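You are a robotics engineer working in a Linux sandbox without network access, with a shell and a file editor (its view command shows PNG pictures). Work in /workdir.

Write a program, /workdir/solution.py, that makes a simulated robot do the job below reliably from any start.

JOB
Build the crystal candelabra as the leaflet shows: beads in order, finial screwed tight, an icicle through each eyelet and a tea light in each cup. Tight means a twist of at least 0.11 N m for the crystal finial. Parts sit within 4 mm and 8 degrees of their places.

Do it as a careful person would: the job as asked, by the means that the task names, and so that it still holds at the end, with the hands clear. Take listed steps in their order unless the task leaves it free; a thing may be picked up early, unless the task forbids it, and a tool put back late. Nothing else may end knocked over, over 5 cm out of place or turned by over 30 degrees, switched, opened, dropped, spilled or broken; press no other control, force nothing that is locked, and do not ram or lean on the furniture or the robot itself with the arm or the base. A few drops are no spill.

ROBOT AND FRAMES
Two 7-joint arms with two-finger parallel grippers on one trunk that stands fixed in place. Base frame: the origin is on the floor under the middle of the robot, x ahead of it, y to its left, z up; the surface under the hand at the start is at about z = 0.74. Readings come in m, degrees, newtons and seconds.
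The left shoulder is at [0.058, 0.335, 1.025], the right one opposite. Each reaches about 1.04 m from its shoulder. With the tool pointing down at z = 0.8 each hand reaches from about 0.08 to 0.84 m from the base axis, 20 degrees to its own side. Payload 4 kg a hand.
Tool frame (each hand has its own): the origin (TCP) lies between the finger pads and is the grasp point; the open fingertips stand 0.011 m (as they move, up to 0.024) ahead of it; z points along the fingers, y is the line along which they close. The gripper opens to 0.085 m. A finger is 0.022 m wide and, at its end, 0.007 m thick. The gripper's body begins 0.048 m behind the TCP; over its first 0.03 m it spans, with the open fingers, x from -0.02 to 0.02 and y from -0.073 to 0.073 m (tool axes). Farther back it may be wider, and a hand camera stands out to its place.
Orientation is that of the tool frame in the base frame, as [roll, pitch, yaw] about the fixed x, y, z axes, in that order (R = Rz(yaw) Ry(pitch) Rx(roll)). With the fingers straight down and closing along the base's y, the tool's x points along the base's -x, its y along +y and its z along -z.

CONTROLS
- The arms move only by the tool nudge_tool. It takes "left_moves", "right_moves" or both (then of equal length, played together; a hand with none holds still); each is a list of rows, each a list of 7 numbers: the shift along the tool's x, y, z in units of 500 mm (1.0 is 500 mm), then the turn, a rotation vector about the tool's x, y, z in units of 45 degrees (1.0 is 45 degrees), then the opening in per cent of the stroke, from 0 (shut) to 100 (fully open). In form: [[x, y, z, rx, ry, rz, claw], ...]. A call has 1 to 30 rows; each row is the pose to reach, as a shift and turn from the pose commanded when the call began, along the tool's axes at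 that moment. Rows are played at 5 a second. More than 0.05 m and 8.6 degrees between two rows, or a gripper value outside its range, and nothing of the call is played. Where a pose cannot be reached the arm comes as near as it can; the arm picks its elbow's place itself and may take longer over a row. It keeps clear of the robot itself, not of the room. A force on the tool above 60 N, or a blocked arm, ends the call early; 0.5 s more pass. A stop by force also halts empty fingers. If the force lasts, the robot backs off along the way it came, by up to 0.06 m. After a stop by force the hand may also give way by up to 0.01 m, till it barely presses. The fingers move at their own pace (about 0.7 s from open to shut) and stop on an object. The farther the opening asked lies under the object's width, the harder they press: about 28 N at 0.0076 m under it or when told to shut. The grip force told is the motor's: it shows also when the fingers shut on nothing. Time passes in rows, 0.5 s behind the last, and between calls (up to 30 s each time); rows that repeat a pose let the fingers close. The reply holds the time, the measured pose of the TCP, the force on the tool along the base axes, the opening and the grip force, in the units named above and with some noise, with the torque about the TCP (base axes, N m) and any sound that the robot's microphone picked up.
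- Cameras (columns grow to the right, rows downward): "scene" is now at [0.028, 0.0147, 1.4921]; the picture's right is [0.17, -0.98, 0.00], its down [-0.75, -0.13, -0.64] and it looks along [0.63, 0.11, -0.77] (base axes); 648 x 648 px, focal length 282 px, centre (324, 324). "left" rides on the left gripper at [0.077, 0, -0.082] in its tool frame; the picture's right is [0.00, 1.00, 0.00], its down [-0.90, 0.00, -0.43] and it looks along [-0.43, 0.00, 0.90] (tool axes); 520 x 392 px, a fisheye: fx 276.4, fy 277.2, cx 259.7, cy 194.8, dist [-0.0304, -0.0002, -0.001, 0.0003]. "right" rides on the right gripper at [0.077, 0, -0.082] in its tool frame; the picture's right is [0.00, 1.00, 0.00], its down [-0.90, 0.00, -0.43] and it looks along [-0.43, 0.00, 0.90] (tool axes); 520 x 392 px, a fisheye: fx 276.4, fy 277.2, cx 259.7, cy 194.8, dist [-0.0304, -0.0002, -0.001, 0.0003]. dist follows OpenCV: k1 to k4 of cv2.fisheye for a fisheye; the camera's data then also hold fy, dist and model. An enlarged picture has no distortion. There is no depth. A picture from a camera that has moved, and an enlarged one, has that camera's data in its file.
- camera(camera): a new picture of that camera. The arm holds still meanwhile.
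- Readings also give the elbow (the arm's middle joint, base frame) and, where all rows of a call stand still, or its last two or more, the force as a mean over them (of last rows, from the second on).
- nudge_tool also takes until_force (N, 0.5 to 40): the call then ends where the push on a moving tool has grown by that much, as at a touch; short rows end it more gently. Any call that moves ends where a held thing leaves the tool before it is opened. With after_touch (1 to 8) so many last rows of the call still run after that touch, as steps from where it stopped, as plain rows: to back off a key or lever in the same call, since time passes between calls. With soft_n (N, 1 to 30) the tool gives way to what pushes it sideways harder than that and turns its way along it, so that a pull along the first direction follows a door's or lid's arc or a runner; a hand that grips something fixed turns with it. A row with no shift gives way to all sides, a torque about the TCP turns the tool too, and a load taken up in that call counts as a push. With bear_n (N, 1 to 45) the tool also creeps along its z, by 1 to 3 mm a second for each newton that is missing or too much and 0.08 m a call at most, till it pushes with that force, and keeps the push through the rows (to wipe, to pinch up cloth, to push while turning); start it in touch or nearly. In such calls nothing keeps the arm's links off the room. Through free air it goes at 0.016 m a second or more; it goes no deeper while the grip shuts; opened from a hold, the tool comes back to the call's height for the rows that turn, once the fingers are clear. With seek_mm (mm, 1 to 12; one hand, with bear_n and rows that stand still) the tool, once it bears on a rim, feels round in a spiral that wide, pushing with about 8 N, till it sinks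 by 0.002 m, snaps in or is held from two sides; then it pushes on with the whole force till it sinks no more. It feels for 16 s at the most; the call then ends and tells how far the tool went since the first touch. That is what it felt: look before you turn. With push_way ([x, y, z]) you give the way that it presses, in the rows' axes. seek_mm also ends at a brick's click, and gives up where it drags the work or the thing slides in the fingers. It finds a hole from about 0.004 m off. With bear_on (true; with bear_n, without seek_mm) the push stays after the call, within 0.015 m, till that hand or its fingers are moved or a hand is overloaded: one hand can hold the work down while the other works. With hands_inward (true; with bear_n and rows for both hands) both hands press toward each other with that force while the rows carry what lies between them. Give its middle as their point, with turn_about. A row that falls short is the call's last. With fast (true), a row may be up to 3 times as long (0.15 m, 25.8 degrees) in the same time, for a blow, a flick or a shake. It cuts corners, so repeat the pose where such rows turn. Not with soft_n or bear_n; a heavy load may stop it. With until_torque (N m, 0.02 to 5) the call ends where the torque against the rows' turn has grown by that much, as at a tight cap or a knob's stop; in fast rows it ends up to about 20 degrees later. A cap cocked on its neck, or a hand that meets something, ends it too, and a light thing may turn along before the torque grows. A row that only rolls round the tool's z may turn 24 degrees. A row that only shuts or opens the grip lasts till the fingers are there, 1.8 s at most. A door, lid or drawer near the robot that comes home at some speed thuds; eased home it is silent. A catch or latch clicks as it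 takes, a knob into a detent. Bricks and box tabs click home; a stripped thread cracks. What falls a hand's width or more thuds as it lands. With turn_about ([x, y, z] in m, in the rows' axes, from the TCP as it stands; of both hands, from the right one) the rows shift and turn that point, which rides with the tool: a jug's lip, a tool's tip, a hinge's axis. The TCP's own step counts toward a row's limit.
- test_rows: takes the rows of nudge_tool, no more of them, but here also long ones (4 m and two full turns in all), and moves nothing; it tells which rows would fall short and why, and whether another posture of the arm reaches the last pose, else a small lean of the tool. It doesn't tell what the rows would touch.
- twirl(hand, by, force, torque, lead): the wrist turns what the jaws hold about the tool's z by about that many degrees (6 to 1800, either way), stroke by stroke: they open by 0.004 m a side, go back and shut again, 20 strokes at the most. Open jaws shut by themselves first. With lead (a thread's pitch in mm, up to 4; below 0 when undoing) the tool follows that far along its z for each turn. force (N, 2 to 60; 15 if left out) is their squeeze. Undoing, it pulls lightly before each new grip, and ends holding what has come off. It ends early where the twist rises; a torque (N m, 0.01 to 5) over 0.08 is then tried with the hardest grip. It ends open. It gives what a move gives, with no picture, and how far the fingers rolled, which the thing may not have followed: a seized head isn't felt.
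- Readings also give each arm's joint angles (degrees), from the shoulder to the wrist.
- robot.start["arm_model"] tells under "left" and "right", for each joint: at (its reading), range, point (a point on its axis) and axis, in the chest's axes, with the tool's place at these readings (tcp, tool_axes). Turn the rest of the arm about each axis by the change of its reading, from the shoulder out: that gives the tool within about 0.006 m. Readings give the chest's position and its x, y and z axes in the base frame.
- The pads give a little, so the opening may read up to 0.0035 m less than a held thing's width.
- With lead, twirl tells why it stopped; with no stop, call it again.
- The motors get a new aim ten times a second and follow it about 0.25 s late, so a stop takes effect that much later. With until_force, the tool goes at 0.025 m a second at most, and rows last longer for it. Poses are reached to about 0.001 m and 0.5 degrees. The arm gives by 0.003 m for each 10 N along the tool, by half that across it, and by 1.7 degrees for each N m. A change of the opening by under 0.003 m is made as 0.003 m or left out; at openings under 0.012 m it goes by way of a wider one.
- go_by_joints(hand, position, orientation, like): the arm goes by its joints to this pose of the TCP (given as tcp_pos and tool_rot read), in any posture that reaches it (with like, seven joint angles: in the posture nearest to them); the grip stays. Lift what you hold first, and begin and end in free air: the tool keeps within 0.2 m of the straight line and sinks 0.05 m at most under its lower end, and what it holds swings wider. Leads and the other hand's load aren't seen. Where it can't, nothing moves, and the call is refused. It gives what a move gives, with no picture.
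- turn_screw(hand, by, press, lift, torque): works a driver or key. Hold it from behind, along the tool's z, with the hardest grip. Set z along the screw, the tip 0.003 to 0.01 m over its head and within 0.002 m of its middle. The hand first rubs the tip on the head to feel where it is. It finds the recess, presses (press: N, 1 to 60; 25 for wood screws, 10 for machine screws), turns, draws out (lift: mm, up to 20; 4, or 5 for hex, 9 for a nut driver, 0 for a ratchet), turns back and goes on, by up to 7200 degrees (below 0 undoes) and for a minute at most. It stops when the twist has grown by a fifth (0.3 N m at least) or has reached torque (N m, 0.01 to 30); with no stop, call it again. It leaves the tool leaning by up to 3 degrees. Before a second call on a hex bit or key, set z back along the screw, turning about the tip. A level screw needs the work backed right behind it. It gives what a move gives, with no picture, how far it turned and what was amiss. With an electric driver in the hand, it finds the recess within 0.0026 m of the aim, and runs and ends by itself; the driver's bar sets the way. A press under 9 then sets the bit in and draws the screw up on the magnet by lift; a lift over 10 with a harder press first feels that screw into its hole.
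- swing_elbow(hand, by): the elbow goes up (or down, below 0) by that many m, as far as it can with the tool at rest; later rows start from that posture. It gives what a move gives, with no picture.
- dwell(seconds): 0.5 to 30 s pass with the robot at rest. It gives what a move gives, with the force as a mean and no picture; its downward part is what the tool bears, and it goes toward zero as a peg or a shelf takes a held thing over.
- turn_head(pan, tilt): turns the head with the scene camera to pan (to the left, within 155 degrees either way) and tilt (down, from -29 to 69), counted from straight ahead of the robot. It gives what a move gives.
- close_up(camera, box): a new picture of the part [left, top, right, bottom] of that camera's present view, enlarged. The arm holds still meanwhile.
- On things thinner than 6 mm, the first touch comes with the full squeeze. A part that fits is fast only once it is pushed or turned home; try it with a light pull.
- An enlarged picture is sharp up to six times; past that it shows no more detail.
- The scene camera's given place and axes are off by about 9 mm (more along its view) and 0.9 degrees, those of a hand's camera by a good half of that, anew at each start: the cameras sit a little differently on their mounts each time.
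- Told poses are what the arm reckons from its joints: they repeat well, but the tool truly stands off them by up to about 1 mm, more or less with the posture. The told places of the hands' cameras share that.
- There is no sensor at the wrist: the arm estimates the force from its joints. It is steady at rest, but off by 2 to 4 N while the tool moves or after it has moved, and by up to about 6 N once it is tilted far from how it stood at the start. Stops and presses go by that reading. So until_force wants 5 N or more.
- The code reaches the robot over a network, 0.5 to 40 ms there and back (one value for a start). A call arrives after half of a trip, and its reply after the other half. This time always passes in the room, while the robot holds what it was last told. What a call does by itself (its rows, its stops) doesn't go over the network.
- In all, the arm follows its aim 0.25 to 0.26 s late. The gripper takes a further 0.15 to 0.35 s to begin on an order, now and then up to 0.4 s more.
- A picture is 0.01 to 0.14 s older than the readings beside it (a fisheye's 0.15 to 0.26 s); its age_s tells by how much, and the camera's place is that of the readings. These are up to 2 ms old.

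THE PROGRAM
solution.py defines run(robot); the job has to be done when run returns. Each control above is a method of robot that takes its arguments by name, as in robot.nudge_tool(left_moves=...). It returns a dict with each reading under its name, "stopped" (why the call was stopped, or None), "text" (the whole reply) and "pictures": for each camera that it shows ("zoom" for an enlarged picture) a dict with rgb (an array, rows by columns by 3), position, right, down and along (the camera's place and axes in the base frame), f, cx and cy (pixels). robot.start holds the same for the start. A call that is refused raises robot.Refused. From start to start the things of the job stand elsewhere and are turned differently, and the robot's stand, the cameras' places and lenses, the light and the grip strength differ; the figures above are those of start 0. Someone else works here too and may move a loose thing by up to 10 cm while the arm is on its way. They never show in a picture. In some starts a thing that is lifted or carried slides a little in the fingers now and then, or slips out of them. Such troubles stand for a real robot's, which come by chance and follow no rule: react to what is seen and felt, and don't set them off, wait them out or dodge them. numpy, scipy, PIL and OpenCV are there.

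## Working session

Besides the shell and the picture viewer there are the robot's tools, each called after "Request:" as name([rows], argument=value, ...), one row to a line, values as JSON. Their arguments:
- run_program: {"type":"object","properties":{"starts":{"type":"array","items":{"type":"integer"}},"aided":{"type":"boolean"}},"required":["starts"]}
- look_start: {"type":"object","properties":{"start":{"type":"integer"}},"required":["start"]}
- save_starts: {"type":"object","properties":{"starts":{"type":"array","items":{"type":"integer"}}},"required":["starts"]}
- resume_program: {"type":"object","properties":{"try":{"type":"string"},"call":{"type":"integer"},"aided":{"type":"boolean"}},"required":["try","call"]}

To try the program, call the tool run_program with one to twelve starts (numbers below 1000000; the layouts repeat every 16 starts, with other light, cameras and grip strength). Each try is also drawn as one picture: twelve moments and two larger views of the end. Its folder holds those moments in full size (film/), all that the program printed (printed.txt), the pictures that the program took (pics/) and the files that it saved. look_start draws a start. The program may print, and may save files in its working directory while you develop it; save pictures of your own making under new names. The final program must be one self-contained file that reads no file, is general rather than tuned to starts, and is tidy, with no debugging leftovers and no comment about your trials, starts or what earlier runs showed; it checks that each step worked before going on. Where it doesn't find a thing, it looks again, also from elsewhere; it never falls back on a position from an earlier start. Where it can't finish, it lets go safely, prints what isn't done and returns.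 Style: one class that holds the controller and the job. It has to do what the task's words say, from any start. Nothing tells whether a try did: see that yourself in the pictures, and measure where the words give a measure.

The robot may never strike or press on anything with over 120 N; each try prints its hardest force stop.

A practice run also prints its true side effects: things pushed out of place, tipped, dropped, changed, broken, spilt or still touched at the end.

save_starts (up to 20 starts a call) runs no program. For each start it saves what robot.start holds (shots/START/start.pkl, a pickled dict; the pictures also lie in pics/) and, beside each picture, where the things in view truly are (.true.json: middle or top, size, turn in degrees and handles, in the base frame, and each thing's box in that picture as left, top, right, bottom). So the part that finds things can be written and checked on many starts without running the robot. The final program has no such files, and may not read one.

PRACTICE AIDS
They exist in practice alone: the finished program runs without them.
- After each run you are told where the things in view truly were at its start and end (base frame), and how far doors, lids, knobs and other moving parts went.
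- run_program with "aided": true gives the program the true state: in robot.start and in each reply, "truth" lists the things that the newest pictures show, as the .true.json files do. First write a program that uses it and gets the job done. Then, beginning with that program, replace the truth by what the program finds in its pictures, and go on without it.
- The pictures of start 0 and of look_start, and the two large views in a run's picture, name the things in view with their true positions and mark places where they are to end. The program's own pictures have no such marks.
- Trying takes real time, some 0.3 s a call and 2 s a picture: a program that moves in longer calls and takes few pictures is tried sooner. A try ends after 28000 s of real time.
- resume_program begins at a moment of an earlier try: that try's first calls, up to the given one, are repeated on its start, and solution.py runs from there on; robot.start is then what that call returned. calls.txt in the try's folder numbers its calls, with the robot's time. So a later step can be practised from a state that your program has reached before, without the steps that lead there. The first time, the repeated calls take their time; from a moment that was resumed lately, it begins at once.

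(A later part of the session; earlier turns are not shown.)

```bash
cd /workdir && wc -l src/*.py && cat src/f_job.py
```

```text
  106 src/a_geometry.py
  182 src/b_shapes.py
  236 src/c_vision.py
  263 src/c_wsearch.py
  195 src/d_arm.py
  392 src/e_control.py
  454 src/f_job.py
 1828 total

    # ---- planning

    def effort(self, hand, tools, kind, floor):
        """The strain of tool poses, more where they failed before, infinite under a floor or the other hand's berth."""
        lowest = (tools[..., 2, :3] @ box_corners(padded_hand(girth(kind))[:2]).T).min(-1) + tools[..., 2, 3]
        aside = SIDE[hand] * tools[..., 1, 3] + min(0.52, abs(self.berth(OTHER[hand])[1]))
        wrist = aside - SIDE[hand] * 0.4 * tools[..., 1, 2]
        again = sum(np.linalg.norm((tools - T) * [1, 1, 1, 15], axis=(-2, -1)) < 0.7 for T in self.tried)
        return strain(hand, tools, (lowest > floor + MM) & (aside > 0.23) & (wrist > 0.18)) + again

    def clear(self, path, width, cloud):
        return all(self.room(T, padded_hand(width), cloud, 2 * MM) > MM for T in path)

    def passes(self, hand, T, rise, width, opening, cloud):
        """Whether the open hand gets to a grip and away again."""
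        lifted, back = way_out(hand, T, rise)
        return (self.clear([T], width, cloud) and self.clear([T, back], width + opening, cloud)
                and self.clear(glide(T, lifted, 0.012) + glide(lifted, back, 0.015), width + opening, cloud)
                and ease(hand, np.array([lifted, back])).min() > 0)

    def plan(self, item, goals, entry=0.0, hands=SIDE, things=None, gape=GAPE):
        """The cheapest hand, grip and tool poses that take a part to one of the goals, or None."""
        kind, width, rise = item.kind, girth(item.kind), rise_of(item)
        others = without(self.things() if things is None else things, item)
        tilt = abs(wrap(tilt_of(item), 180 if kind in EITHER_END else 360))
        options = [grip for grip in grips(kind) if abs(abs(grip.pitch) - tilt) < 55 and (tilt > 30 or not grip.short)
                   and (kind != "finial" or not entry or grip.pitch == 0 and abs(grip.T[0, 3]) < MM)]
        if not (options and len(goals)):
            return None
        ends = [item.T, upturned(item)] if kind in EITHER_END else [item.T]
        starts = np.concatenate([spins(kind, T, 15 if gape == GAPE else 4) for T in ends])
        frames = np.array([grip.T for grip in options])[:, None]
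        drops = [entry and max(grip.short, entry - grip.free) for grip in options]
        picks, places = starts @ frames, goals @ frames
        places[..., 2, 3] += np.array(drops)[:, None]
        own = np.array([grip.cost + (drop / 0.035) ** 2 + (entry and grip.pitch > 30) for grip, drop in zip(options, drops)])
        movable = cloud_of([other for other in others if other.kind in BANDS and not among(other, self.parts())])
        floor = floor_under(cloud_of([item])[1:], self.mat).min()
        best = SimpleNamespace(cost=np.inf)
        for hand in hands:
            cloud = self.obstacles(hand, others)
            turning = np.linalg.norm(picks[..., :3, :3] - self.tool(hand)[:3, :3], axis=(-2, -1))
            pick_costs = self.effort(hand, picks, kind, floor) + turning * (0.6 if len(hands) == 1 else 0.05)
            place_costs = self.effort(hand, places, kind, MAT_TOP) + 0.3 * (hand in self.parked) + 0.7 * self.failures[hand]
            bounds, tried = own + pick_costs.min(1) + place_costs.min(1), Counter()

            def crowding(T):
                return 1.5 * (1 - gap_to(T, padded_hand(width + gape), movable, 7 * MM) / (7 * MM))

            def at_pick(T):
                if not self.passes(hand, T, rise, width, gape, cloud):
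                    return np.inf
                part = shape(kind).cloud
                box, carried = np.array([[part.min(0), part.max(0)]]), way_out(hand, T, rise)[1] @ inverse(T) @ item.T
                return crowding(T) if gap_to(carried, box, cloud, 3 * MM) > 2 * MM else np.inf

            def at_place(T):
                above = shifted(T, UP * max(0.02, entry - drops[i] + 0.012))
                fits = (self.passes(hand, T, 0.02, width, RELEASE, cloud) and ease(hand, above) > 0
                        and self.clear(glide(T, above, 0.015), width, cloud))
                return crowding(T) if fits else np.inf

            for i in np.argsort(bounds):
                if bounds[i] >= best.cost - 0.1:
                    break
                tried[options[i].pitch, options[i].lift] += 1
                if tried[options[i].pitch, options[i].lift] > 2:
                    continue
                pick, cost = cheapest(picks[i], own[i] + pick_costs[i], at_pick, best.cost - place_costs[i].min())
                if pick is not None:
                    twist = np.abs(posture(hand, places[i]).joints[6] - posture(hand, pick).joints[6]) / 400
                    place, cost = cheapest(places[i], cost + place_costs[i] + twist, at_place, best.cost)
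                    if place is not None:
                        best = SimpleNamespace(cost=cost, hand=hand, grip=options[i], gape=gape, pick=pick, place=place,
                                               drop=drops[i])
        return best if best.cost < np.inf else None

    def final_plan(self, item, others):
        """A plan that takes a part to its place, among others and what will be built by then."""
        parts = dict(self.built)
        for step in self.steps_left():
            seat = parts[step.host].T @ step.T
            if step.kind == item.kind:
                return self.plan(item, spins(item.kind, seat), step.entry, things=[*parts.values(), *others])
            parts[step.number] = thing(step.kind, seat)
        return None

    def free_spots(self, item):
        """Roomy places on the mat that the hand on a part's side can reach, the best first."""
        grid = apply(self.mat, list(product(np.arange(-0.135, 0.136, 0.015), np.arange(-0.345, 0.346, 0.015), [0])))
        hand = "left" if apply(inverse(self.mat), middle(item))[1] > 0.05 else "right"
        reach = np.array([[pose(spot + UP * 0.1, tool_turn(azimuth)) for azimuth in (0, 180)] for spot in grid])
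        gap = cKDTree(cloud_of(without(self.things(), item))[:, :2]).query(grid[:, :2])[0] - shape(item.kind).radius
        away = np.linalg.norm((grid - middle(item))[:, :2], axis=1)
        worth = np.minimum(gap, 0.05) - 0.03 * away
        usable = (gap > 0.008) & (self.effort(hand, reach, item.kind, MAT_TOP).min(1) < 1.5)
        usable &= (away > 0.05) | (tilt_of(item) > 7)
        while usable.any():
            spot = grid[usable][np.argmax(worth[usable])]
            usable &= np.linalg.norm(grid - spot, axis=1) > 0.05
            yield spot

    def standing(self, item):
        """Goals that stand a part up on the mat where it can be taken to its place."""
        others = without(self.scenery + self.loose, item)
        plans = ((spot, self.final_plan(thing(item.kind, pose(spot)), others)) for spot in self.free_spots(item))
        spots = (spot for spot, plan in plans if plan is not None and plan.cost < AWKWARD)
        return np.array([T for spot in islice(spots, 4) for T in spins(item.kind, pose(spot))])

    def lying(self, item, tilt, further):
        """Goals that lay a part on the mat at a tilt, turned so that it can be taken to further goals or to its place."""
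        others, goals = without(self.scenery + self.loose, item), []
        for spot, yaw in product(islice(self.free_spots(item), 4), range(0, 360, 45)):
            laid = thing(item.kind, shifted(template(item.kind, tilt, yaw)[0], spot))
            plan = self.plan(laid, further, things=others + self.parts()) if len(further) else self.final_plan(laid, others)
            if plan is not None and plan.cost < AWKWARD:
                goals += list(spins(item.kind, laid.T)[::12])
            if len(goals) > 6:
                break
        return np.array(goals)

    # ---- handling

    def measure(self, item, views):
        """Where a loose part is seen to be, close to where it was."""
        others = around_of(item, self.things())
        upright = item.kind == "icicle" and tilt_of(item) < 10
        seen = fit(item, views, others, 3 * MM, stiffness=UPRIGHT if upright else leeway(5 * MM, 10))
        if item.kind in ROUND:
            seen = find_axis(seen, views, others, 9)
        elif not upright and item.kind != "crown":
            seen = find_lean(seen, views, others)
        if seen.score < 0.28:
            raise Trouble(f"the {item.kind} is not where it was")
        return stood_up(seen) if tilt_of(seen) < 7 and item.kind != "crown" else seen

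    def take(self, item, goals, entry, plan):
        """Picks a part up for one of the goals; gives the final plan, or None if a close look spoils it."""
        hand, kind, rise = plan.hand, item.kind, rise_of(item)
        self.park(OTHER[hand])
        self.failures[hand] += 1
        self.tried.append(plan.pick)
        self.opening[hand] = girth(kind) + plan.gape
        views = self.look_twice(hand, way_out(hand, plan.pick, rise)[1], middle(item), shape(kind).radius,
                                around_of(item, self.things()))
        self.tried.pop()
        seen = self.measure(item, views)
        item.T = settled(seen, self.mat).T
        plan = self.plan(item, goals, entry, [hand], gape=plan.gape)
        if plan is None:
            return None
        self.tried += [plan.pick, plan.place]
        lifted, back = way_out(hand, plan.pick, rise)
        self.travel(hand, back)
        self.move(hand, shifted(plan.pick, UP * 0.02) if rise > 0.02 else lifted, until_force=9)
        again = fit(seen, [self.look(hand, middle(item), shape(kind).radius + 0.012)], around_of(item, self.things()),
                    stiffness=leeway([3 * MM, 3 * MM, 0.1 * MM], [0.1, 0.1, 3]))
        slip = (middle(again) - middle(seen)) * [1, 1, 0]
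        if again.count > 20 and again.score < 0.25 or np.linalg.norm(slip) > 4 * MM:
            raise Trouble(f"the {kind} is not where it was")
        self.move(hand, shifted(plan.pick, slip), 0.004, until_force=9)
        self.set_opening(hand, girth(kind) - SQUEEZE)
        if not -3.5 * MM < self.width(hand) - girth(kind) < 3.5 * MM:
            raise Trouble(f"the {kind} is not between the fingers")
        if (plan.pick @ inverse(plan.grip.T))[:3, 2] @ again.T[:3, 2] < 0:
            again.T = upturned(again)
        self.loose = without(self.loose, item)
        self.held = SimpleNamespace(kind=kind, hand=hand, grip=centred(kind, inverse(self.tool(hand)) @ again.T),
                                    source=self.tool(hand), rise=rise)
        lifted, back = way_out(hand, self.tool(hand), rise)
        self.play(hand, glide(self.tool(hand), lifted, 0.01) + glide(lifted, back, 0.02))
        return plan

    def check_grip(self):
        """Measures how the held part sits in the fingers."""
        hand, T = self.held.hand, self.tool(self.held.hand)
        item, = self.in_hand(T)
        views = [self.look(hand, middle(item), shape(item.kind).radius + 0.012)]
        seen = fit(item, views, stiffness=leeway(MM, [1, 4, 1], T[:3, :3]))
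        slid = fit(item, views, (), 4 * MM, stiffness=leeway([4 * MM, MM, 5 * MM], [1, 15, 1], T[:3, :3]))
        if slid.score > seen.score + 0.08:
            seen = slid
        if seen.score < 0.28:
            raise Trouble(f"the {item.kind} is not seen in the fingers")
        self.held.grip = inverse(T) @ seen.T

    def aim(self, seat):
        """The tool pose that puts the held part at a seat with the least turn."""
        hand, kind = self.held.hand, self.held.kind
        part = self.tool(hand) @ self.held.grip
        R = squared(seat, part)[:3, :3] if kind == "crown" else swing(part[:3, 2], seat[:3, 2]) @ part[:3, :3]
        goal = pose(seat[:3, 3], R) @ inverse(self.held.grip)
        if self.room(goal, hand_boxes(girth(kind)), self.obstacles(hand), MM) < -2.5 * MM:
            raise Trouble(f"the {kind} has slid too far in the fingers")
        return goal

    def line_up(self, seat, height):
        """Brings the held part to a height over a seat, as it truly sits in the fingers; gives the tool pose at the seat."""
        for _ in range(3):
            self.travel(self.held.hand, shifted(self.aim(seat), UP * height))
            self.check_grip()
            goal = self.aim(seat)
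            if self.is_at(self.held.hand, shifted(goal, UP * height), 3 * MM, 5):
                return goal
        raise Trouble(f"the {self.held.kind} does not keep still in the fingers")

    def lower(self, goal, start):
        """Lowers the held part from a height over its goal, slowly at both ends; gives the height that is left."""
        hand = self.held.hand
        heights = [start]
        while heights[-1] > -MM:
            heights.append(heights[-1] - (1.5 if heights[-1] > start - 0.012 or heights[-1] < 0.008 else 4.5) * MM)
        for part in (heights[:2] + heights[1:2], heights[2:]):
            if self.play(hand, [shifted(goal, UP * max(height, -MM)) for height in part], until_force=6):
                break
        return self.tool(hand)[2, 3] - goal[2, 3]

    def let_go(self):
        """Opens the fingers a little and draws the hand back; gives the part that it held."""
        hand = self.held.hand
        item, = self.in_hand(self.tool(hand))
        self.held = None
        self.set_opening(hand, girth(item.kind) + RELEASE)
        self.withdraw(hand)
        return item

    def withdraw(self, hand):
        lifted, back = way_out(hand, self.tool(hand))
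        self.play(hand, glide(self.tool(hand), lifted, 0.007) + glide(lifted, back, 0.02))

    def set_down(self, plan):
        """Puts the held part on the mat."""
        hand = self.held.hand
        self.travel(hand, way_out(hand, plan.place)[1])
        goal = self.line_up(plan.place @ inverse(plan.grip.T), 0.02)
        if self.lower(goal, 0.016) > SEATED:
            raise Trouble(f"the spot for the {self.held.kind} is not free")
        self.loose.append(settled(self.let_go(), self.mat))
        del self.tried[-2:]
        self.failures[hand] -= 1

    def move_to(self, item, goals):
        """Moves a part to one of some goals on the mat, if need be with the fingers barely open."""
        for gape in (GAPE, NARROW):
            plan = self.plan(item, goals, gape=gape)
            if plan := plan and self.take(item, goals, 0.0, plan):
                self.set_down(plan)
                return True
        return False

    def shift(self, item):
        """Moves a part to a free spot, as near to upright as can be; tells whether it could be moved at all."""
        goals, tilt = self.standing(item) if item.kind != "icicle" else [], round(tilt_of(item))
        if self.move_to(item, goals):
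            return True
        for stage in [stage for stage in STAGES.get(item.kind, ()) if stage < tilt - 15] + [tilt] * (tilt > 40):
            goals = self.lying(item, stage, goals)
            if self.move_to(item, goals):
                if stage != tilt:
                    self.recover()
                return True
        return False

    def make_way(self, item):
        """Moves a part that cannot be taken as it is needed, or else what lies next to it."""
        beside = sorted(around_of(item, self.loose), key=lambda other: np.linalg.norm(middle(other) - middle(item)))
        if not any(self.shift(other) for other in [item, *beside]):
            raise Trouble(f"the {item.kind} cannot be reached", PATIENCE / 4)

    def fetch(self, step):
        """Picks up a part for a step."""
        goals = spins(step.kind, self.built[step.host].T @ step.T)
        for attempt in range(6):
            parts = [item for item in self.loose if item.kind == step.kind]
            if not parts:
                raise Trouble(f"no {step.kind} was found", PATIENCE / 2)
            plans = [(item, self.plan(item, goals, step.entry)) for item in parts]
            plans = sorted((pair for pair in plans if pair[1]), key=lambda pair: pair[1].cost)
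            if not plans:
                self.make_way(parts[0])
            elif attempt or plans[0][1].cost < AWKWARD or not self.shift(plans[0][0]):
                if plan := self.take(plans[0][0], goals, step.entry, plans[0][1]):
                    return plan
        raise Trouble(f"no {step.kind} could be picked up", PATIENCE / 4)

    def find_seat(self, step, T):
        """Looks from near T at the place where the held part goes in."""
        host = self.built[step.host]
        mouth, radius = apply(host.T @ step.T, UP * step.entry), 0.022 if step.kind == "light" else 0.009
        others = without(self.parts(), host)
        views = self.look_twice(self.held.hand, T, mouth, radius, others)
        for view in views:
            view.held = self.in_hand(view.hands[list(SIDE).index(self.held.hand)][0])
        seen = fit(host, views, others, 3 * MM, stiffness=leeway(4 * MM, 0.01), near=(mouth, radius + 0.02))
        if seen.score < 0.3:
            raise Trouble(f"the place of the {step.kind} is not where it was")
        self.follow(step.host, seen.T)
        return seen.T @ step.T

    def insert(self, step, plan):
        """Brings the held part to its seat and lets go of it."""
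        hand, start = plan.hand, step.entry - plan.drop + 5 * MM
        above = shifted(plan.place, UP * (start + 7 * MM))
        for aside in (0, 0, 1.5 * MM, -1.5 * MM):
            seat = shifted(self.find_seat(step, above), UP * plan.drop + unit(np.cross(above[:3, 1], UP)) * aside)
            goal = self.line_up(seat, start)
            self.offered[step.number] = (hand, way_out(hand, goal)[1])
            if self.lower(goal, start) < (THREAD + 2.5 * MM if step.number == FINIAL else SEATED):
                self.let_go()
                return
            above = shifted(goal, UP * (start + 7 * MM))
            self.play(hand, glide(self.tool(hand), above, 0.01))
        raise Trouble(f"the {step.kind} does not go in")

    def confirm(self, step):
        """Looks whether a step's part sits in its place, and counts it to the candelabra only if it does."""
        hand, T = self.offered[step.number]
        self.park(OTHER[hand])
        due = self.built[step.number] = thing(step.kind, self.built[step.host].T @ step.T)
        if step.number == FINIAL and not self.tight:
            due.T = shifted(due.T, UP * max(0.0, THREAD - LEAD * self.screwed / 360))
        others = without(self.parts(), due)
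        try:
            views = self.look_twice(hand, T, middle(due), shape(step.kind).width, others)
        finally:
            del self.built[step.number]
        if seen := in_place(due, views, others):
            self.built[step.number] = stood_up(seen) if step.kind in ("crown", "cup") else due
        return step.number in self.built

    def stroke(self, hand, T, degrees):
        """Grips the finial at T, turns it while bearing on it, and lets go; gives the twist that it put up."""
        self.move(hand, T)
        self.set_opening(hand, girth("finial") - 1.5 * SQUEEZE)
        if abs(self.width(hand) - girth("finial")) > 4 * MM:
            raise Trouble("the finial is not between the fingers")
        self.roll(hand, degrees, PRESS)
        loaded = self.state[hand + "_torque"][2]
        self.set_opening(hand, girth("finial") + RELEASE)
        self.screwed += degrees
        return loaded - self.state[hand + "_torque"][2]

    def screw_tight(self):
        """Runs the finial down in long strokes and goes on in short ones until its twist is enough."""
        hand, step = self.offered[FINIAL][0], STEPS[FINIAL - 1]
        self.park(OTHER[hand])
        top = apply(self.built[BASE].T @ step.T, UP * (THREAD + BANDS["finial"][3] * MM + fingertip(girth("finial"))))
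        options = np.array([pose(top, tool_turn(azimuth)) for azimuth in range(0, 360, 5)])
        first = options[np.argmin(np.abs(posture(hand, options).joints[6]))] @ pose(R=about_z(-67.5))

        def at(rolled):
            return first @ pose((0, 0, min(THREAD, LEAD * self.screwed / 360)), about_z(rolled))

        self.opening[hand] = girth("finial") + GAPE
        lifted, back = way_out(hand, at(0))
        self.travel(hand, back)
        self.move(hand, lifted, until_force=9)
        self.move(hand, at(0), 0.01, until_force=9)
        rolled, last = 0, self.screwed + 9 * 360
        while not self.tight and self.screwed < last:
            degrees = 135 if self.screwed + 135 <= 360 * THREAD / LEAD - 45 else 15
            self.tight = self.stroke(hand, at(rolled), degrees) > TWIST
            rewind = (rolled + degrees) * (rolled + degrees >= 135)
            self.roll(hand, -rewind, -PRESS)
            rolled += degrees - rewind
        self.withdraw(hand)
        self.offered[FINIAL] = (hand, self.tool(hand))
        views = self.look_twice(hand, self.tool(hand), middle(self.built[CROWN]), shape("crown").width, [])
        self.find_candelabra([self.built[BASE].T @ pose(R=about_z(yaw)) for yaw in range(0, -45, -7)], views)
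        if not (self.tight and self.confirm(step)):
            self.tight = False
            raise Trouble("the finial does not come tight")

    def clear_round_base(self):
        """Moves away the parts that could not be taken from under the crown."""
        for item in list(self.loose):
            near = np.linalg.norm(middle(item) - self.built[BASE].T[:3, 3]) < 0.17
            if near and item.kind != "crown" and self.final_plan(item, self.scenery) is None:
                self.shift(item)

    def build(self, step):
        """Does a step, unless its part turns out to be in place from an earlier attempt."""
        if step.number in self.offered and self.missing()[step.kind] and self.confirm(step):
            return
        if step.number == CROWN:
            self.clear_round_base()
        self.insert(step, self.fetch(step))
        if step.number == FINIAL:
            self.screwed = 0
        if not self.confirm(step):
            raise Trouble(f"the {step.kind} is not in its place")
        self.tried, self.failures = [], Counter()

    def free_hands(self):
        """Puts back what is still held, and draws the open hands away from whatever they were at."""
        held = self.held
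        if held is not None and self.width(held.hand) > girth(held.kind) - 4 * MM:
            lifted, back = way_out(held.hand, held.source, held.rise)
            if not self.is_at(held.hand, held.source, held.rise, 5):
                self.travel(held.hand, back)
            self.play(held.hand, glide(self.tool(held.hand), lifted, 0.01) + glide(lifted, held.source, 0.003), until_force=6)
            self.loose.append(self.let_go())
        self.held = None
        for hand in SIDE.keys() - self.parked:
            if self.tool(hand)[2, 3] < 1.0:
                self.set_opening(hand, max(self.opening[hand], self.width(hand) + RELEASE))
                self.withdraw(hand)

    def recover(self):
        """Frees the hands and looks at everything anew, also from elsewhere while parts are missing."""
        self.free_hands()
        for _ in ELSEWHERE:
            self.make_out(*self.scan_all())
            if not self.missing() - Counter(step.kind for step in self.steps_left() if step.number in self.offered):
                break

    def inspect(self):
        """Looks the finished candelabra over and strikes off the parts that have left their places."""
        self.inspected = True
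        views = self.scan_all()[0]
        self.find_candelabra([self.built[BASE].T], views)
        for step in STEPS[FINIAL:]:
            part = self.built[step.number]
            if step.host not in self.built:
                del self.built[step.number]
            elif not in_place(part, best_views(views, part, 4), without(self.parts(), part), 2):
                self.confirm(step)
        if self.steps_left():
            raise Trouble(f"a {self.steps_left()[0].kind} has left its place")

    def run(self):
        setbacks = (Trouble, self.robot.Refused, ValueError, LookupError, cv2.error)
        sure, troubles = False, Counter()
        while (self.steps_left() or not self.inspected) and troubles[len(self.built)] < PATIENCE:
            try:
                if not sure:
                    self.recover()
                sure = True
                if FINIAL in self.built and not self.tight:
                    self.screw_tight()
                elif self.steps_left():
                    self.build(self.steps_left()[0])
                else:
                    self.inspect()
            except setbacks as trouble:
                print("Looking again:", trouble)
                sure = False
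                troubles[len(self.built)] += getattr(trouble, "weight", 2)
        for action in (self.free_hands, lambda: self.park("left"), lambda: self.park("right")):
            with suppress(*setbacks):
                action()
        undone = [step.kind for step in self.steps_left()] + ["tightening the finial"] * (not self.tight)
        print("Not done: " + ", ".join(undone) if undone else "The candelabra is built.")
```

```bash
cd /workdir && cat src/e_control.py
```

```text
# --------------------------------------------------------------------------- job

# Along the mat: the wall and the places where the hands wait.  An elbow nears the wall by ELBOW_PACE a row at most.
WALL, BERTHS, ELBOW_PACE = -0.54, {"left": 0.44, "right": -0.34}, 0.029
# Survey stations: the camera's place on the mat (away from the robot, toward the hand's
# own side), the way it faces (degrees toward that side) and the tool's lean.
STATIONS = [(-0.10, 0.20, 50, 12), (-0.03, -0.04, 90, 0), (-0.03, 0.13, 90, 0), (-0.03, 0.28, 90, 5),
            (0.11, 0.28, 180, -8), (0.11, 0.08, 200, -12), (-0.03, 0.22, 270, 10)]
ELSEWHERE = [(0, 0, 0, 0), (-0.06, 0.05, 25, 0), (0.05, 0.03, -25, 0)]


def leaflet_steps():
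    """The leaflet's order: each part's place on an earlier part, and the height over it at which they first meet."""
    stem = [("foot", 13), ("bead", 39), ("spacer", 67), ("ball", 77), ("spacer", 115), ("crown", 125), ("bead", 143),
            ("finial", 171)]
    rows = ([(kind, BASE, (0, 0, z), 183 - z) for kind, z in stem]
            + [("icicle", CROWN, (*at, -40), 48) for at in EYELETS]
            + [("cup", CROWN, (*at, 2), 13) for at in SOCKETS])
    rows += [("light", number, (0, 0, 25), 10) for number, row in enumerate(rows, 1) if row[0] == "cup"]
    return [SimpleNamespace(number=number, kind=kind, host=host, T=pose(np.array(at) * MM), entry=entry * MM)
            for number, (kind, host, at, entry) in enumerate(rows, 1)]


BASE, CROWN, FINIAL = 0, 6, 8
STEPS = leaflet_steps()
RACKS = {"icicle rack": 1, "cup rack": 1}
# The finial's thread: its length and pitch, the twist (N m) at which it is taken as tight,
# and how far the hand pushes down on it so that the base does not turn along.
THREAD, LEAD, TWIST, PRESS = 6 * MM, MM, 0.2, 3 * MM
# A part that stops within SEATED of its seat is in; a plan that costs over AWKWARD is worth a change of grip.
SEATED, AWKWARD = 4.5 * MM, 7
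PATIENCE = 16


class Candelabra:
    """The controller of the two arms and the job that it does with them."""

    def __init__(self, robot):
        self.robot = robot
        self.state = dict(robot.start)
        self.lens = dict(robot.start["pictures"])
        self.opening = {hand: STROKE for hand in SIDE}
        self.mount = {}
        self.parked = set()
        self.held = None
        self.mat = None
        self.scenery, self.built, self.loose = [], {}, []
        self.surveys = 0
        self.offered = {}
        self.tried, self.failures = [], Counter()
        self.screwed, self.tight, self.inspected = 0, False, False

    # ---- controls

    def call(self, name, **arguments):
        reply = getattr(self.robot, name)(**arguments)
        self.state.update(reply)
        return reply

    def tool(self, hand):
        R = Rotation.from_euler("xyz", self.state[hand + "_tool_rot"], degrees=True).as_matrix()
        return pose(self.state[hand + "_tcp_pos"], R)

    def width(self, hand):
        return round(float(np.clip(self.state[hand + "_grip_width"], 0, STROKE)), 3)

    def still_held(self):
        hand = self.held.hand
        return self.state[hand + "_gripper_force"] > 6 and self.width(hand) > girth(self.held.kind) - 4.5 * MM

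    def play(self, hand, poses, **options):
        """Runs the hand through poses; tells why it stopped early, if it did."""
        while poses:
            origin, rows = inverse(self.tool(hand)), []
            for T in poses[:28]:
                row = origin @ T
                rows.append([*(row[:3, 3] / 0.5).tolist(), *(np.degrees(turn_vector(row[:3, :3])) / 45).tolist(),
                             100 * self.opening[hand] / STROKE])
            stopped = self.call("nudge_tool", **{hand + "_moves": rows}, **options)["stopped"]
            if self.held is not None and not self.still_held():
                raise Trouble(f"the {self.held.kind} slipped out", 1)
            if stopped:
                return stopped
            poses = poses[28:]
            if poses and not self.is_at(hand, T, 8 * MM, 1.4):
                return "fell short"
        return None

    def is_at(self, hand, T, distance, degrees):
        off = inverse(T) @ self.tool(hand)
        return np.linalg.norm(off[:3, 3]) < distance and np.degrees(np.linalg.norm(turn_vector(off[:3, :3]))) < degrees

    def move(self, hand, goal, row=0.02, **options):
        """A straight move that has to arrive."""
        stopped = self.play(hand, glide(self.tool(hand), goal, row) + [goal] * 2, **options)
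        if stopped or not self.is_at(hand, goal, 4 * MM, 2):
            raise Trouble(f"the {hand} hand did not arrive ({stopped})")

    def roll(self, hand, degrees, push):
        """Pushes the hand on along its fingers and then rolls it about them."""
        turns = [0, *np.linspace(0, degrees, max(3, abs(degrees) // 15) + 1), degrees]
        rows = [[0, 0, push / 0.5, 0, 0, float(part) / 45, 100 * self.opening[hand] / STROKE] for part in turns]
        if stopped := self.call("nudge_tool", **{hand + "_moves": rows})["stopped"]:
            raise Trouble(f"the {hand} hand did not turn ({stopped})")

    def set_opening(self, hand, width):
        self.opening[hand] = float(np.clip(width, 0, STROKE))
        self.play(hand, [self.tool(hand)] * 3)

    # ---- room to move

    def parts(self):
        return list(self.built.values())

    def things(self):
        return self.scenery + self.parts() + self.loose

    def wall_gap(self, points):
        return apply(inverse(self.mat), points)[..., 1] - WALL

    def berth(self, hand):
        return np.array([shoulder(hand)[0] + 0.42, apply(self.mat, [0, BERTHS[hand], 0])[1], 1.05])

    def obstacles(self, hand, things=None):
        """Points on the things and round the berth of the other hand."""
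        other = self.berth(OTHER[hand])
        return np.vstack([cloud_of(self.things() if things is None else things),
                          box_surface(other - [0.11, 0.11, 0.03], other + [0.11, 0.11, 0.4], 0.025)], dtype=np.float32)

    def body(self, hand):
        """The hand with what it holds, as boxes in the tool frame."""
        boxes = hand_boxes(max(self.width(hand), round(self.opening[hand], 3)))
        if self.held is None or self.held.hand != hand:
            return boxes
        cloud = apply(self.held.grip, shape(self.held.kind).cloud)
        return np.concatenate([boxes, [[cloud.min(0), cloud.max(0)]]])

    def room(self, T, boxes, cloud, enough=0.04):
        """The least gap between boxes on the tool and the things, the table or the wall."""
        corners = apply(T, box_corners(boxes))
        floor = (corners[:, 2] - floor_under(corners, self.mat)).min()
        return min(floor, self.wall_gap(corners).min() - 0.01, gap_to(T, boxes, cloud, enough))

    def wrist_follows(self, hand, path):
        """Whether the last joint stays in its range along a path from where the hand is."""
        joint = np.unwrap(posture(hand, np.array([self.tool(hand), *path])).joints[6], period=360)
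        joint += 360 * round((self.state[hand + "_joint angles"][6] - joint[0]) / 360)
        return abs(joint[-1]) < 168 and np.abs(joint).max() < max(172, abs(joint[0]) + 12)

    def raised(self, hand, T, height):
        """A pose above T, drawn to or from the shoulder as far as the arm needs."""
        above = shifted(T, UP * max(0.0, height - T[2, 3]))
        inward = unit((shoulder(hand) - T[:3, 3]) * [1, 1, 0])
        options = np.array([shifted(above, inward * d) for d in either_way(0.2, 0.01)])
        return options[np.argmax(np.minimum(ease(hand, options), min(1.0, ease(hand, T))))]

    def route(self, hand, goal, margin=0.02):
        """The lowest clear path to a pose that the arm can follow."""
        start, boxes, cloud = self.tool(hand), self.body(hand), self.obstacles(hand)
        ends = [(T[:3, 3], self.room(T, boxes, cloud)) for T in (start, goal)]
        limit = min(0.0, ease(hand, start), ease(hand, goal)) - 3
        shortest = wrap(tilt_and_yaw(goal[:3, :3])[1] - tilt_and_yaw(start[:3, :3])[1])
        best, backs = (-0.7 * margin, None), [(0, 0), (0.07, 0.07), (0, 0.07), (0.07, 0)]
        for back, height, level in product(backs, [0, *np.arange(0.84, 1.13, 0.04)], (False, True)):
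            if 0 < height < min(start[2, 3], goal[2, 3]):
                continue
            outer = [T @ pose(-UP * by) for T, by in zip((start, goal), back)]
            tops = [pose(T[:3, 3], tool_turn(tilt_and_yaw(T[:3, :3])[1])) if level else T for T in outer]
            corners = [start, outer[0], *(self.raised(hand, T, height) for T in tops), outer[1], goal]
            for wind in (shortest, shortest - 360 * np.sign(shortest)):
                legs = [(a, b, wind if i == 2 else None) for i, (a, b) in enumerate(zip(corners, corners[1:]))
                        if i == 2 or not np.allclose(a, b)]
                fine = [T for a, b, w in legs for T in glide(a, b, 0.012, w)]
                if ease(hand, np.array(fine)).min() < limit or not self.wrist_follows(hand, fine):
                    continue
                spare = 0.0
                for T in fine:
                    needed = min(margin, *(gap - MM + 0.1 * np.linalg.norm(T[:3, 3] - p) for p, gap in ends))
                    spare = min(spare, self.room(T, boxes, cloud, margin) - needed)
                    if spare <= best[0]:
                        break
                else:
                    best = (spare, [T for a, b, w in legs for T in [*glide(a, b, 0.035, w), b]])
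                    if spare > -2 * MM:
                        return best[1]
        if best[1] is None:
            raise Trouble(f"no clear way for the {hand} hand")
        return best[1]

    def travel(self, hand, goal):
        """Takes the hand to a pose round everything that is known, and lets it settle."""
        try:
            path = self.route(hand, goal)
        except Trouble:
            self.park(hand)
            path = self.route(hand, goal)
        self.parked.discard(hand)
        self.go_along(hand, path)

    def go_along(self, hand, path):
        """Runs a path in pieces between which the elbow is kept off the wall."""
        path = path + path[-1:] * 2
        while path:
            self.mind_elbow(hand)
            count = int(np.clip((self.wall_gap(self.state[hand + "_elbow"]) - 0.04) / ELBOW_PACE, 3, 24))
            count += 3 * (len(path) <= count + 3)
            part, path = path[:count], path[count:]
            stopped = self.play(hand, part)
            if stopped or not self.is_at(hand, part[-1], 8 * MM, 3):
                raise Trouble(f"the {hand} hand did not arrive ({stopped})")

    def mind_elbow(self, hand):
        """In free air, brings a strayed elbow back up and away from the wall."""
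        T, elbow = self.tool(hand), np.array(self.state[hand + "_elbow"])
        wanted = posture(hand, T)
        strayed = (np.linalg.norm(elbow - wanted.elbow) > 0.08
                   or self.wall_gap(elbow) < min(0.11, self.wall_gap(wanted.elbow) - 0.025))
        if (strayed and wanted.ahead > 0.02 and abs(wanted.joints[6] - self.state[hand + "_joint angles"][6]) < 60
                and abs(wanted.joints[6]) < 170 and self.room(T, self.body(hand), self.obstacles(hand)) > 0.035):
            with suppress(self.robot.Refused):
                self.call("go_by_joints", hand=hand, position=self.state[hand + "_tcp_pos"],
                          orientation=self.state[hand + "_tool_rot"], like=[float(joint) for joint in wanted.joints])
        if self.wall_gap(self.state[hand + "_elbow"]) < min(0.1, self.wall_gap(wanted.elbow) - 0.07):
            self.call("swing_elbow", hand=hand, by=0.2)

    def park(self, hand):
        """Takes a hand out of the other's way."""
        if hand not in self.parked:
            options = np.array([pose(self.berth(hand), tool_turn(azimuth)) for azimuth in range(0, 360, 15)])
            joint = np.clip(self.state[hand + "_joint angles"][6], -110, 110)
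            goal = options[np.argmin(np.abs(posture(hand, options).joints[6] - joint))]
            self.go_along(hand, self.route(hand, goal))
            self.parked.add(hand)

    # ---- cameras

    def view_of(self, camera, picture):
        return SimpleNamespace(rgb=picture["rgb"], f=picture["f"], centre=np.array([picture["cx"], picture["cy"]]) - 0.5,
                               T=told_pose(picture) @ self.mount.get(camera, np.eye(4)), blurred={}, held=[],
                               hands=[(self.tool(hand), self.width(hand)) for hand in SIDE])

    def zoom(self, camera, box):
        reply = self.call("close_up", camera=camera, box=[int(round(side)) for side in box])
        return self.view_of(camera, reply["pictures"]["zoom"])

    def eye(self, hand, T):
        return T @ CAMERA @ self.mount.get(hand, np.eye(4))

    def look(self, hand, point, radius):
        """An enlarged picture of the space within radius of a point."""
        local = apply(inverse(self.eye(hand, self.tool(hand))), point)
        centre = fisheye_pixels(self.lens[hand], local)
        half = np.clip(self.lens[hand]["f"] * radius / np.linalg.norm(local), 44, 180)
        centre = np.clip(centre, half, np.array(self.lens[hand]["rgb"].shape[1::-1]) - half)
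        return self.zoom(hand, [*(centre - half), *(centre + half)])

    def in_hand(self, T):
        return [] if self.held is None else [thing(self.held.kind, T @ self.held.grip)]

    def look_twice(self, hand, T, point, radius, hiders):
        """Pictures of a level ring round a point from the two best places near T."""
        probes = np.array([point + radius * about_z(yaw)[:, 0] for yaw in range(0, 360, 30)])
        boxes, cloud, places = self.body(hand), self.obstacles(hand), []
        needed = min(0.012, self.room(T, boxes, cloud) - 2 * MM)
        for shift in product(either_way(0.054, 0.018), either_way(0.054, 0.018), (0, 0.025)):
            V = shifted(T, shift)
            eye = self.eye(hand, V)
            pixels = fisheye_pixels(self.lens[hand], apply(inverse(eye), probes))
            seen = ((pixels > 25) & (pixels < np.array(self.lens[hand]["rgb"].shape[1::-1]) - 25)).all(1)
            seen &= ~behind_hands(probes, eye[:3, 3], [(V, self.width(hand))], 3 * MM)
            seen &= ~behind_things(probes, eye[:3, 3], hiders + self.in_hand(V))
            if ease(hand, V) > -1:
                places.append((seen.mean() - 2 * np.linalg.norm(shift), V, eye[:3, 3] - point))
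        chosen = []
        for _ in range(2):
            places.sort(key=lambda place: -place[0] - sum(min(angle(place[2], way), 16) / 25 for *_, way in chosen))
            chosen += islice((place for place in places if self.room(place[1], boxes, cloud) > needed), 1)
        views = []
        for _, V, _ in chosen[::-1]:
            self.travel(hand, V)
            views.append(self.look(hand, point, radius + 0.022))
        return views

    # ---- survey

    def find_mat(self):
        for pan, tilt in [(None, None), (0, 55), (20, 55), (-20, 55), (0, 40)]:
            if pan is not None:
                self.call("turn_head", pan=pan, tilt=tilt)
            self.mat = mat_in(self.view_of("scene", self.call("camera", camera="scene")["pictures"]["scene"]))
            if self.mat is not None:
                return
        raise Trouble("the mat was not found")

    def station(self, hand, away, aside, azimuth, lean):
        """A tool pose that holds the camera high over a place of the mat, or as near as is easy."""
        side, cloud = SIDE[hand], self.obstacles(hand)
        for change, inward in product(either_way(30, 15), either_way(0.24, 0.02)):
            R = tool_turn(heading(self.mat) + side * azimuth + change, lean)
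            T = pose(apply(self.mat, [away - inward, side * aside, 0.39]) - R @ CAMERA[:3, 3], R)
            if (ease(hand, T) > 2 and abs(posture(hand, T).joints[6]) < 145
                    and self.room(T, self.body(hand), cloud) > 0.03):
                return T
        return None

    def scan(self, hand):
        """Pictures of the table from the hand's stations; the first scan also calibrates its camera."""
        self.park(OTHER[hand])
        self.opening[hand] = STROKE
        views, wide, spots = [], [], np.zeros((0, 3))
        for place in np.add(STATIONS, ELSEWHERE[self.surveys % len(ELSEWHERE)]):
            T = self.station(hand, *place)
            if T is None:
                continue
            self.travel(hand, T)
            if hand not in self.mount:
                wide.append(self.call("camera", camera=hand)["pictures"][hand])
            eye = self.eye(hand, T)
            for column, row in product((140, 260, 380), (65, 185)):
                ray = eye[:3, :3] @ fisheye_rays(self.lens[hand], np.array([[column, row]]))[0]
                spot = apply(inverse(self.mat), eye[:3, 3] + ray * (MAT_TOP - eye[2, 3]) / ray[2])
                if -0.24 < spot[0] < 0.42 and -0.68 < spot[1] < 0.68:
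                    views.append(self.zoom(hand, [column - 65, row - 65, column + 65, row + 65]))
        if wide:
            mount, spots = mounting_error(wide)
            if len(spots) < 100:
                raise Trouble(f"the {hand} camera could not be calibrated")
            self.mount[hand] = mount
            for view in views:
                view.T = view.T @ mount
        return views, spots

    def scan_all(self):
        """Both hands' pictures of the table, and the spots in space that calibrating their cameras gave."""
        if self.mat is None:
            self.find_mat()
        views, spots = zip(*(self.scan(hand) for hand in sorted(SIDE, key=self.parked.__contains__)))
        self.surveys += 1
        return sum(views, []), np.vstack(spots)

    def make_out(self, views, spots):
        """Finds everything on the table anew."""
        self.mat = fit(thing("mat", self.mat), views, (), 12 * MM, 1.5 * MM,
                       leeway([0.02, 0.02, 1e-5], [0.001, 0.001, 5])).T
        leaflet = [item for item in self.scenery if item.kind == "leaflet"] or leaflet_in(spots, self.mat, views)
        layers = edge_layers(views, self.mat)
        racks = {item.kind: item for item in search(views, layers, self.mat, RACKS, leaflet, self.scenery)}
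        self.scenery = leaflet + list(racks.values())
        bases = [stood_up(guess).T for guess in guesses(layers, self.mat, "base", 0)[:4]]
        known = self.built.setdefault(BASE, thing("base", self.mat))
        self.find_candelabra([known.T, *bases], views)
        if len(racks) < len(RACKS):
            raise Trouble("not found: " + ", ".join(RACKS.keys() - racks))
        wanted = Counter(step.kind for step in self.steps_left())
        earlier, self.loose = self.loose, icicles_in(racks["icicle rack"], views)
        wanted["icicle"] = max(0, wanted["icicle"] - len(self.loose))
        self.loose += search(views, layers, self.mat, wanted, self.things(), earlier)

    def find_candelabra(self, bases, views):
        """Fits the base from the best of some poses, and then the crown, which has a little play on the rod."""
        self.refit(BASE, [pose([*T[:2, 3], MAT_TOP], T[:3, :3]) for T in bases], views)
        if CROWN in self.built:
            self.refit(CROWN, [self.built[CROWN].T @ pose(R=about_z(yaw)) for yaw in (0, -5, 5)], views)

    def refit(self, number, poses, views):
        part, fits = self.built[number], []
        before = part.T
        for T in poses:
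            self.follow(number, squared(T, before))
            fits.append(fit(part, best_views(views, part, 5), without(self.parts(), part), 3 * MM, 0.6 * MM, UPRIGHT))
        best = max(fits, key=lambda found: found.score)
        self.follow(number, best.T if best.score > 0.35 else before)
        if best.score <= 0.35:
            raise Trouble(f"the {part.kind} was not found")

    def follow(self, number, T):
        """Notes that a built part, with all that it carries, is at T."""
        change, carried = T @ inverse(self.built[number].T), {number}
        for step in STEPS:
            if step.host in carried:
                carried.add(step.number)
        for other in carried & self.built.keys():
            self.built[other].T = change @ self.built[other].T

    def steps_left(self):
        return [step for step in STEPS if step.number not in self.built]

    def missing(self):
        """How many of each kind are still needed and were not found."""
        return Counter(step.kind for step in self.steps_left()) - Counter(item.kind for item in self.loose)
```

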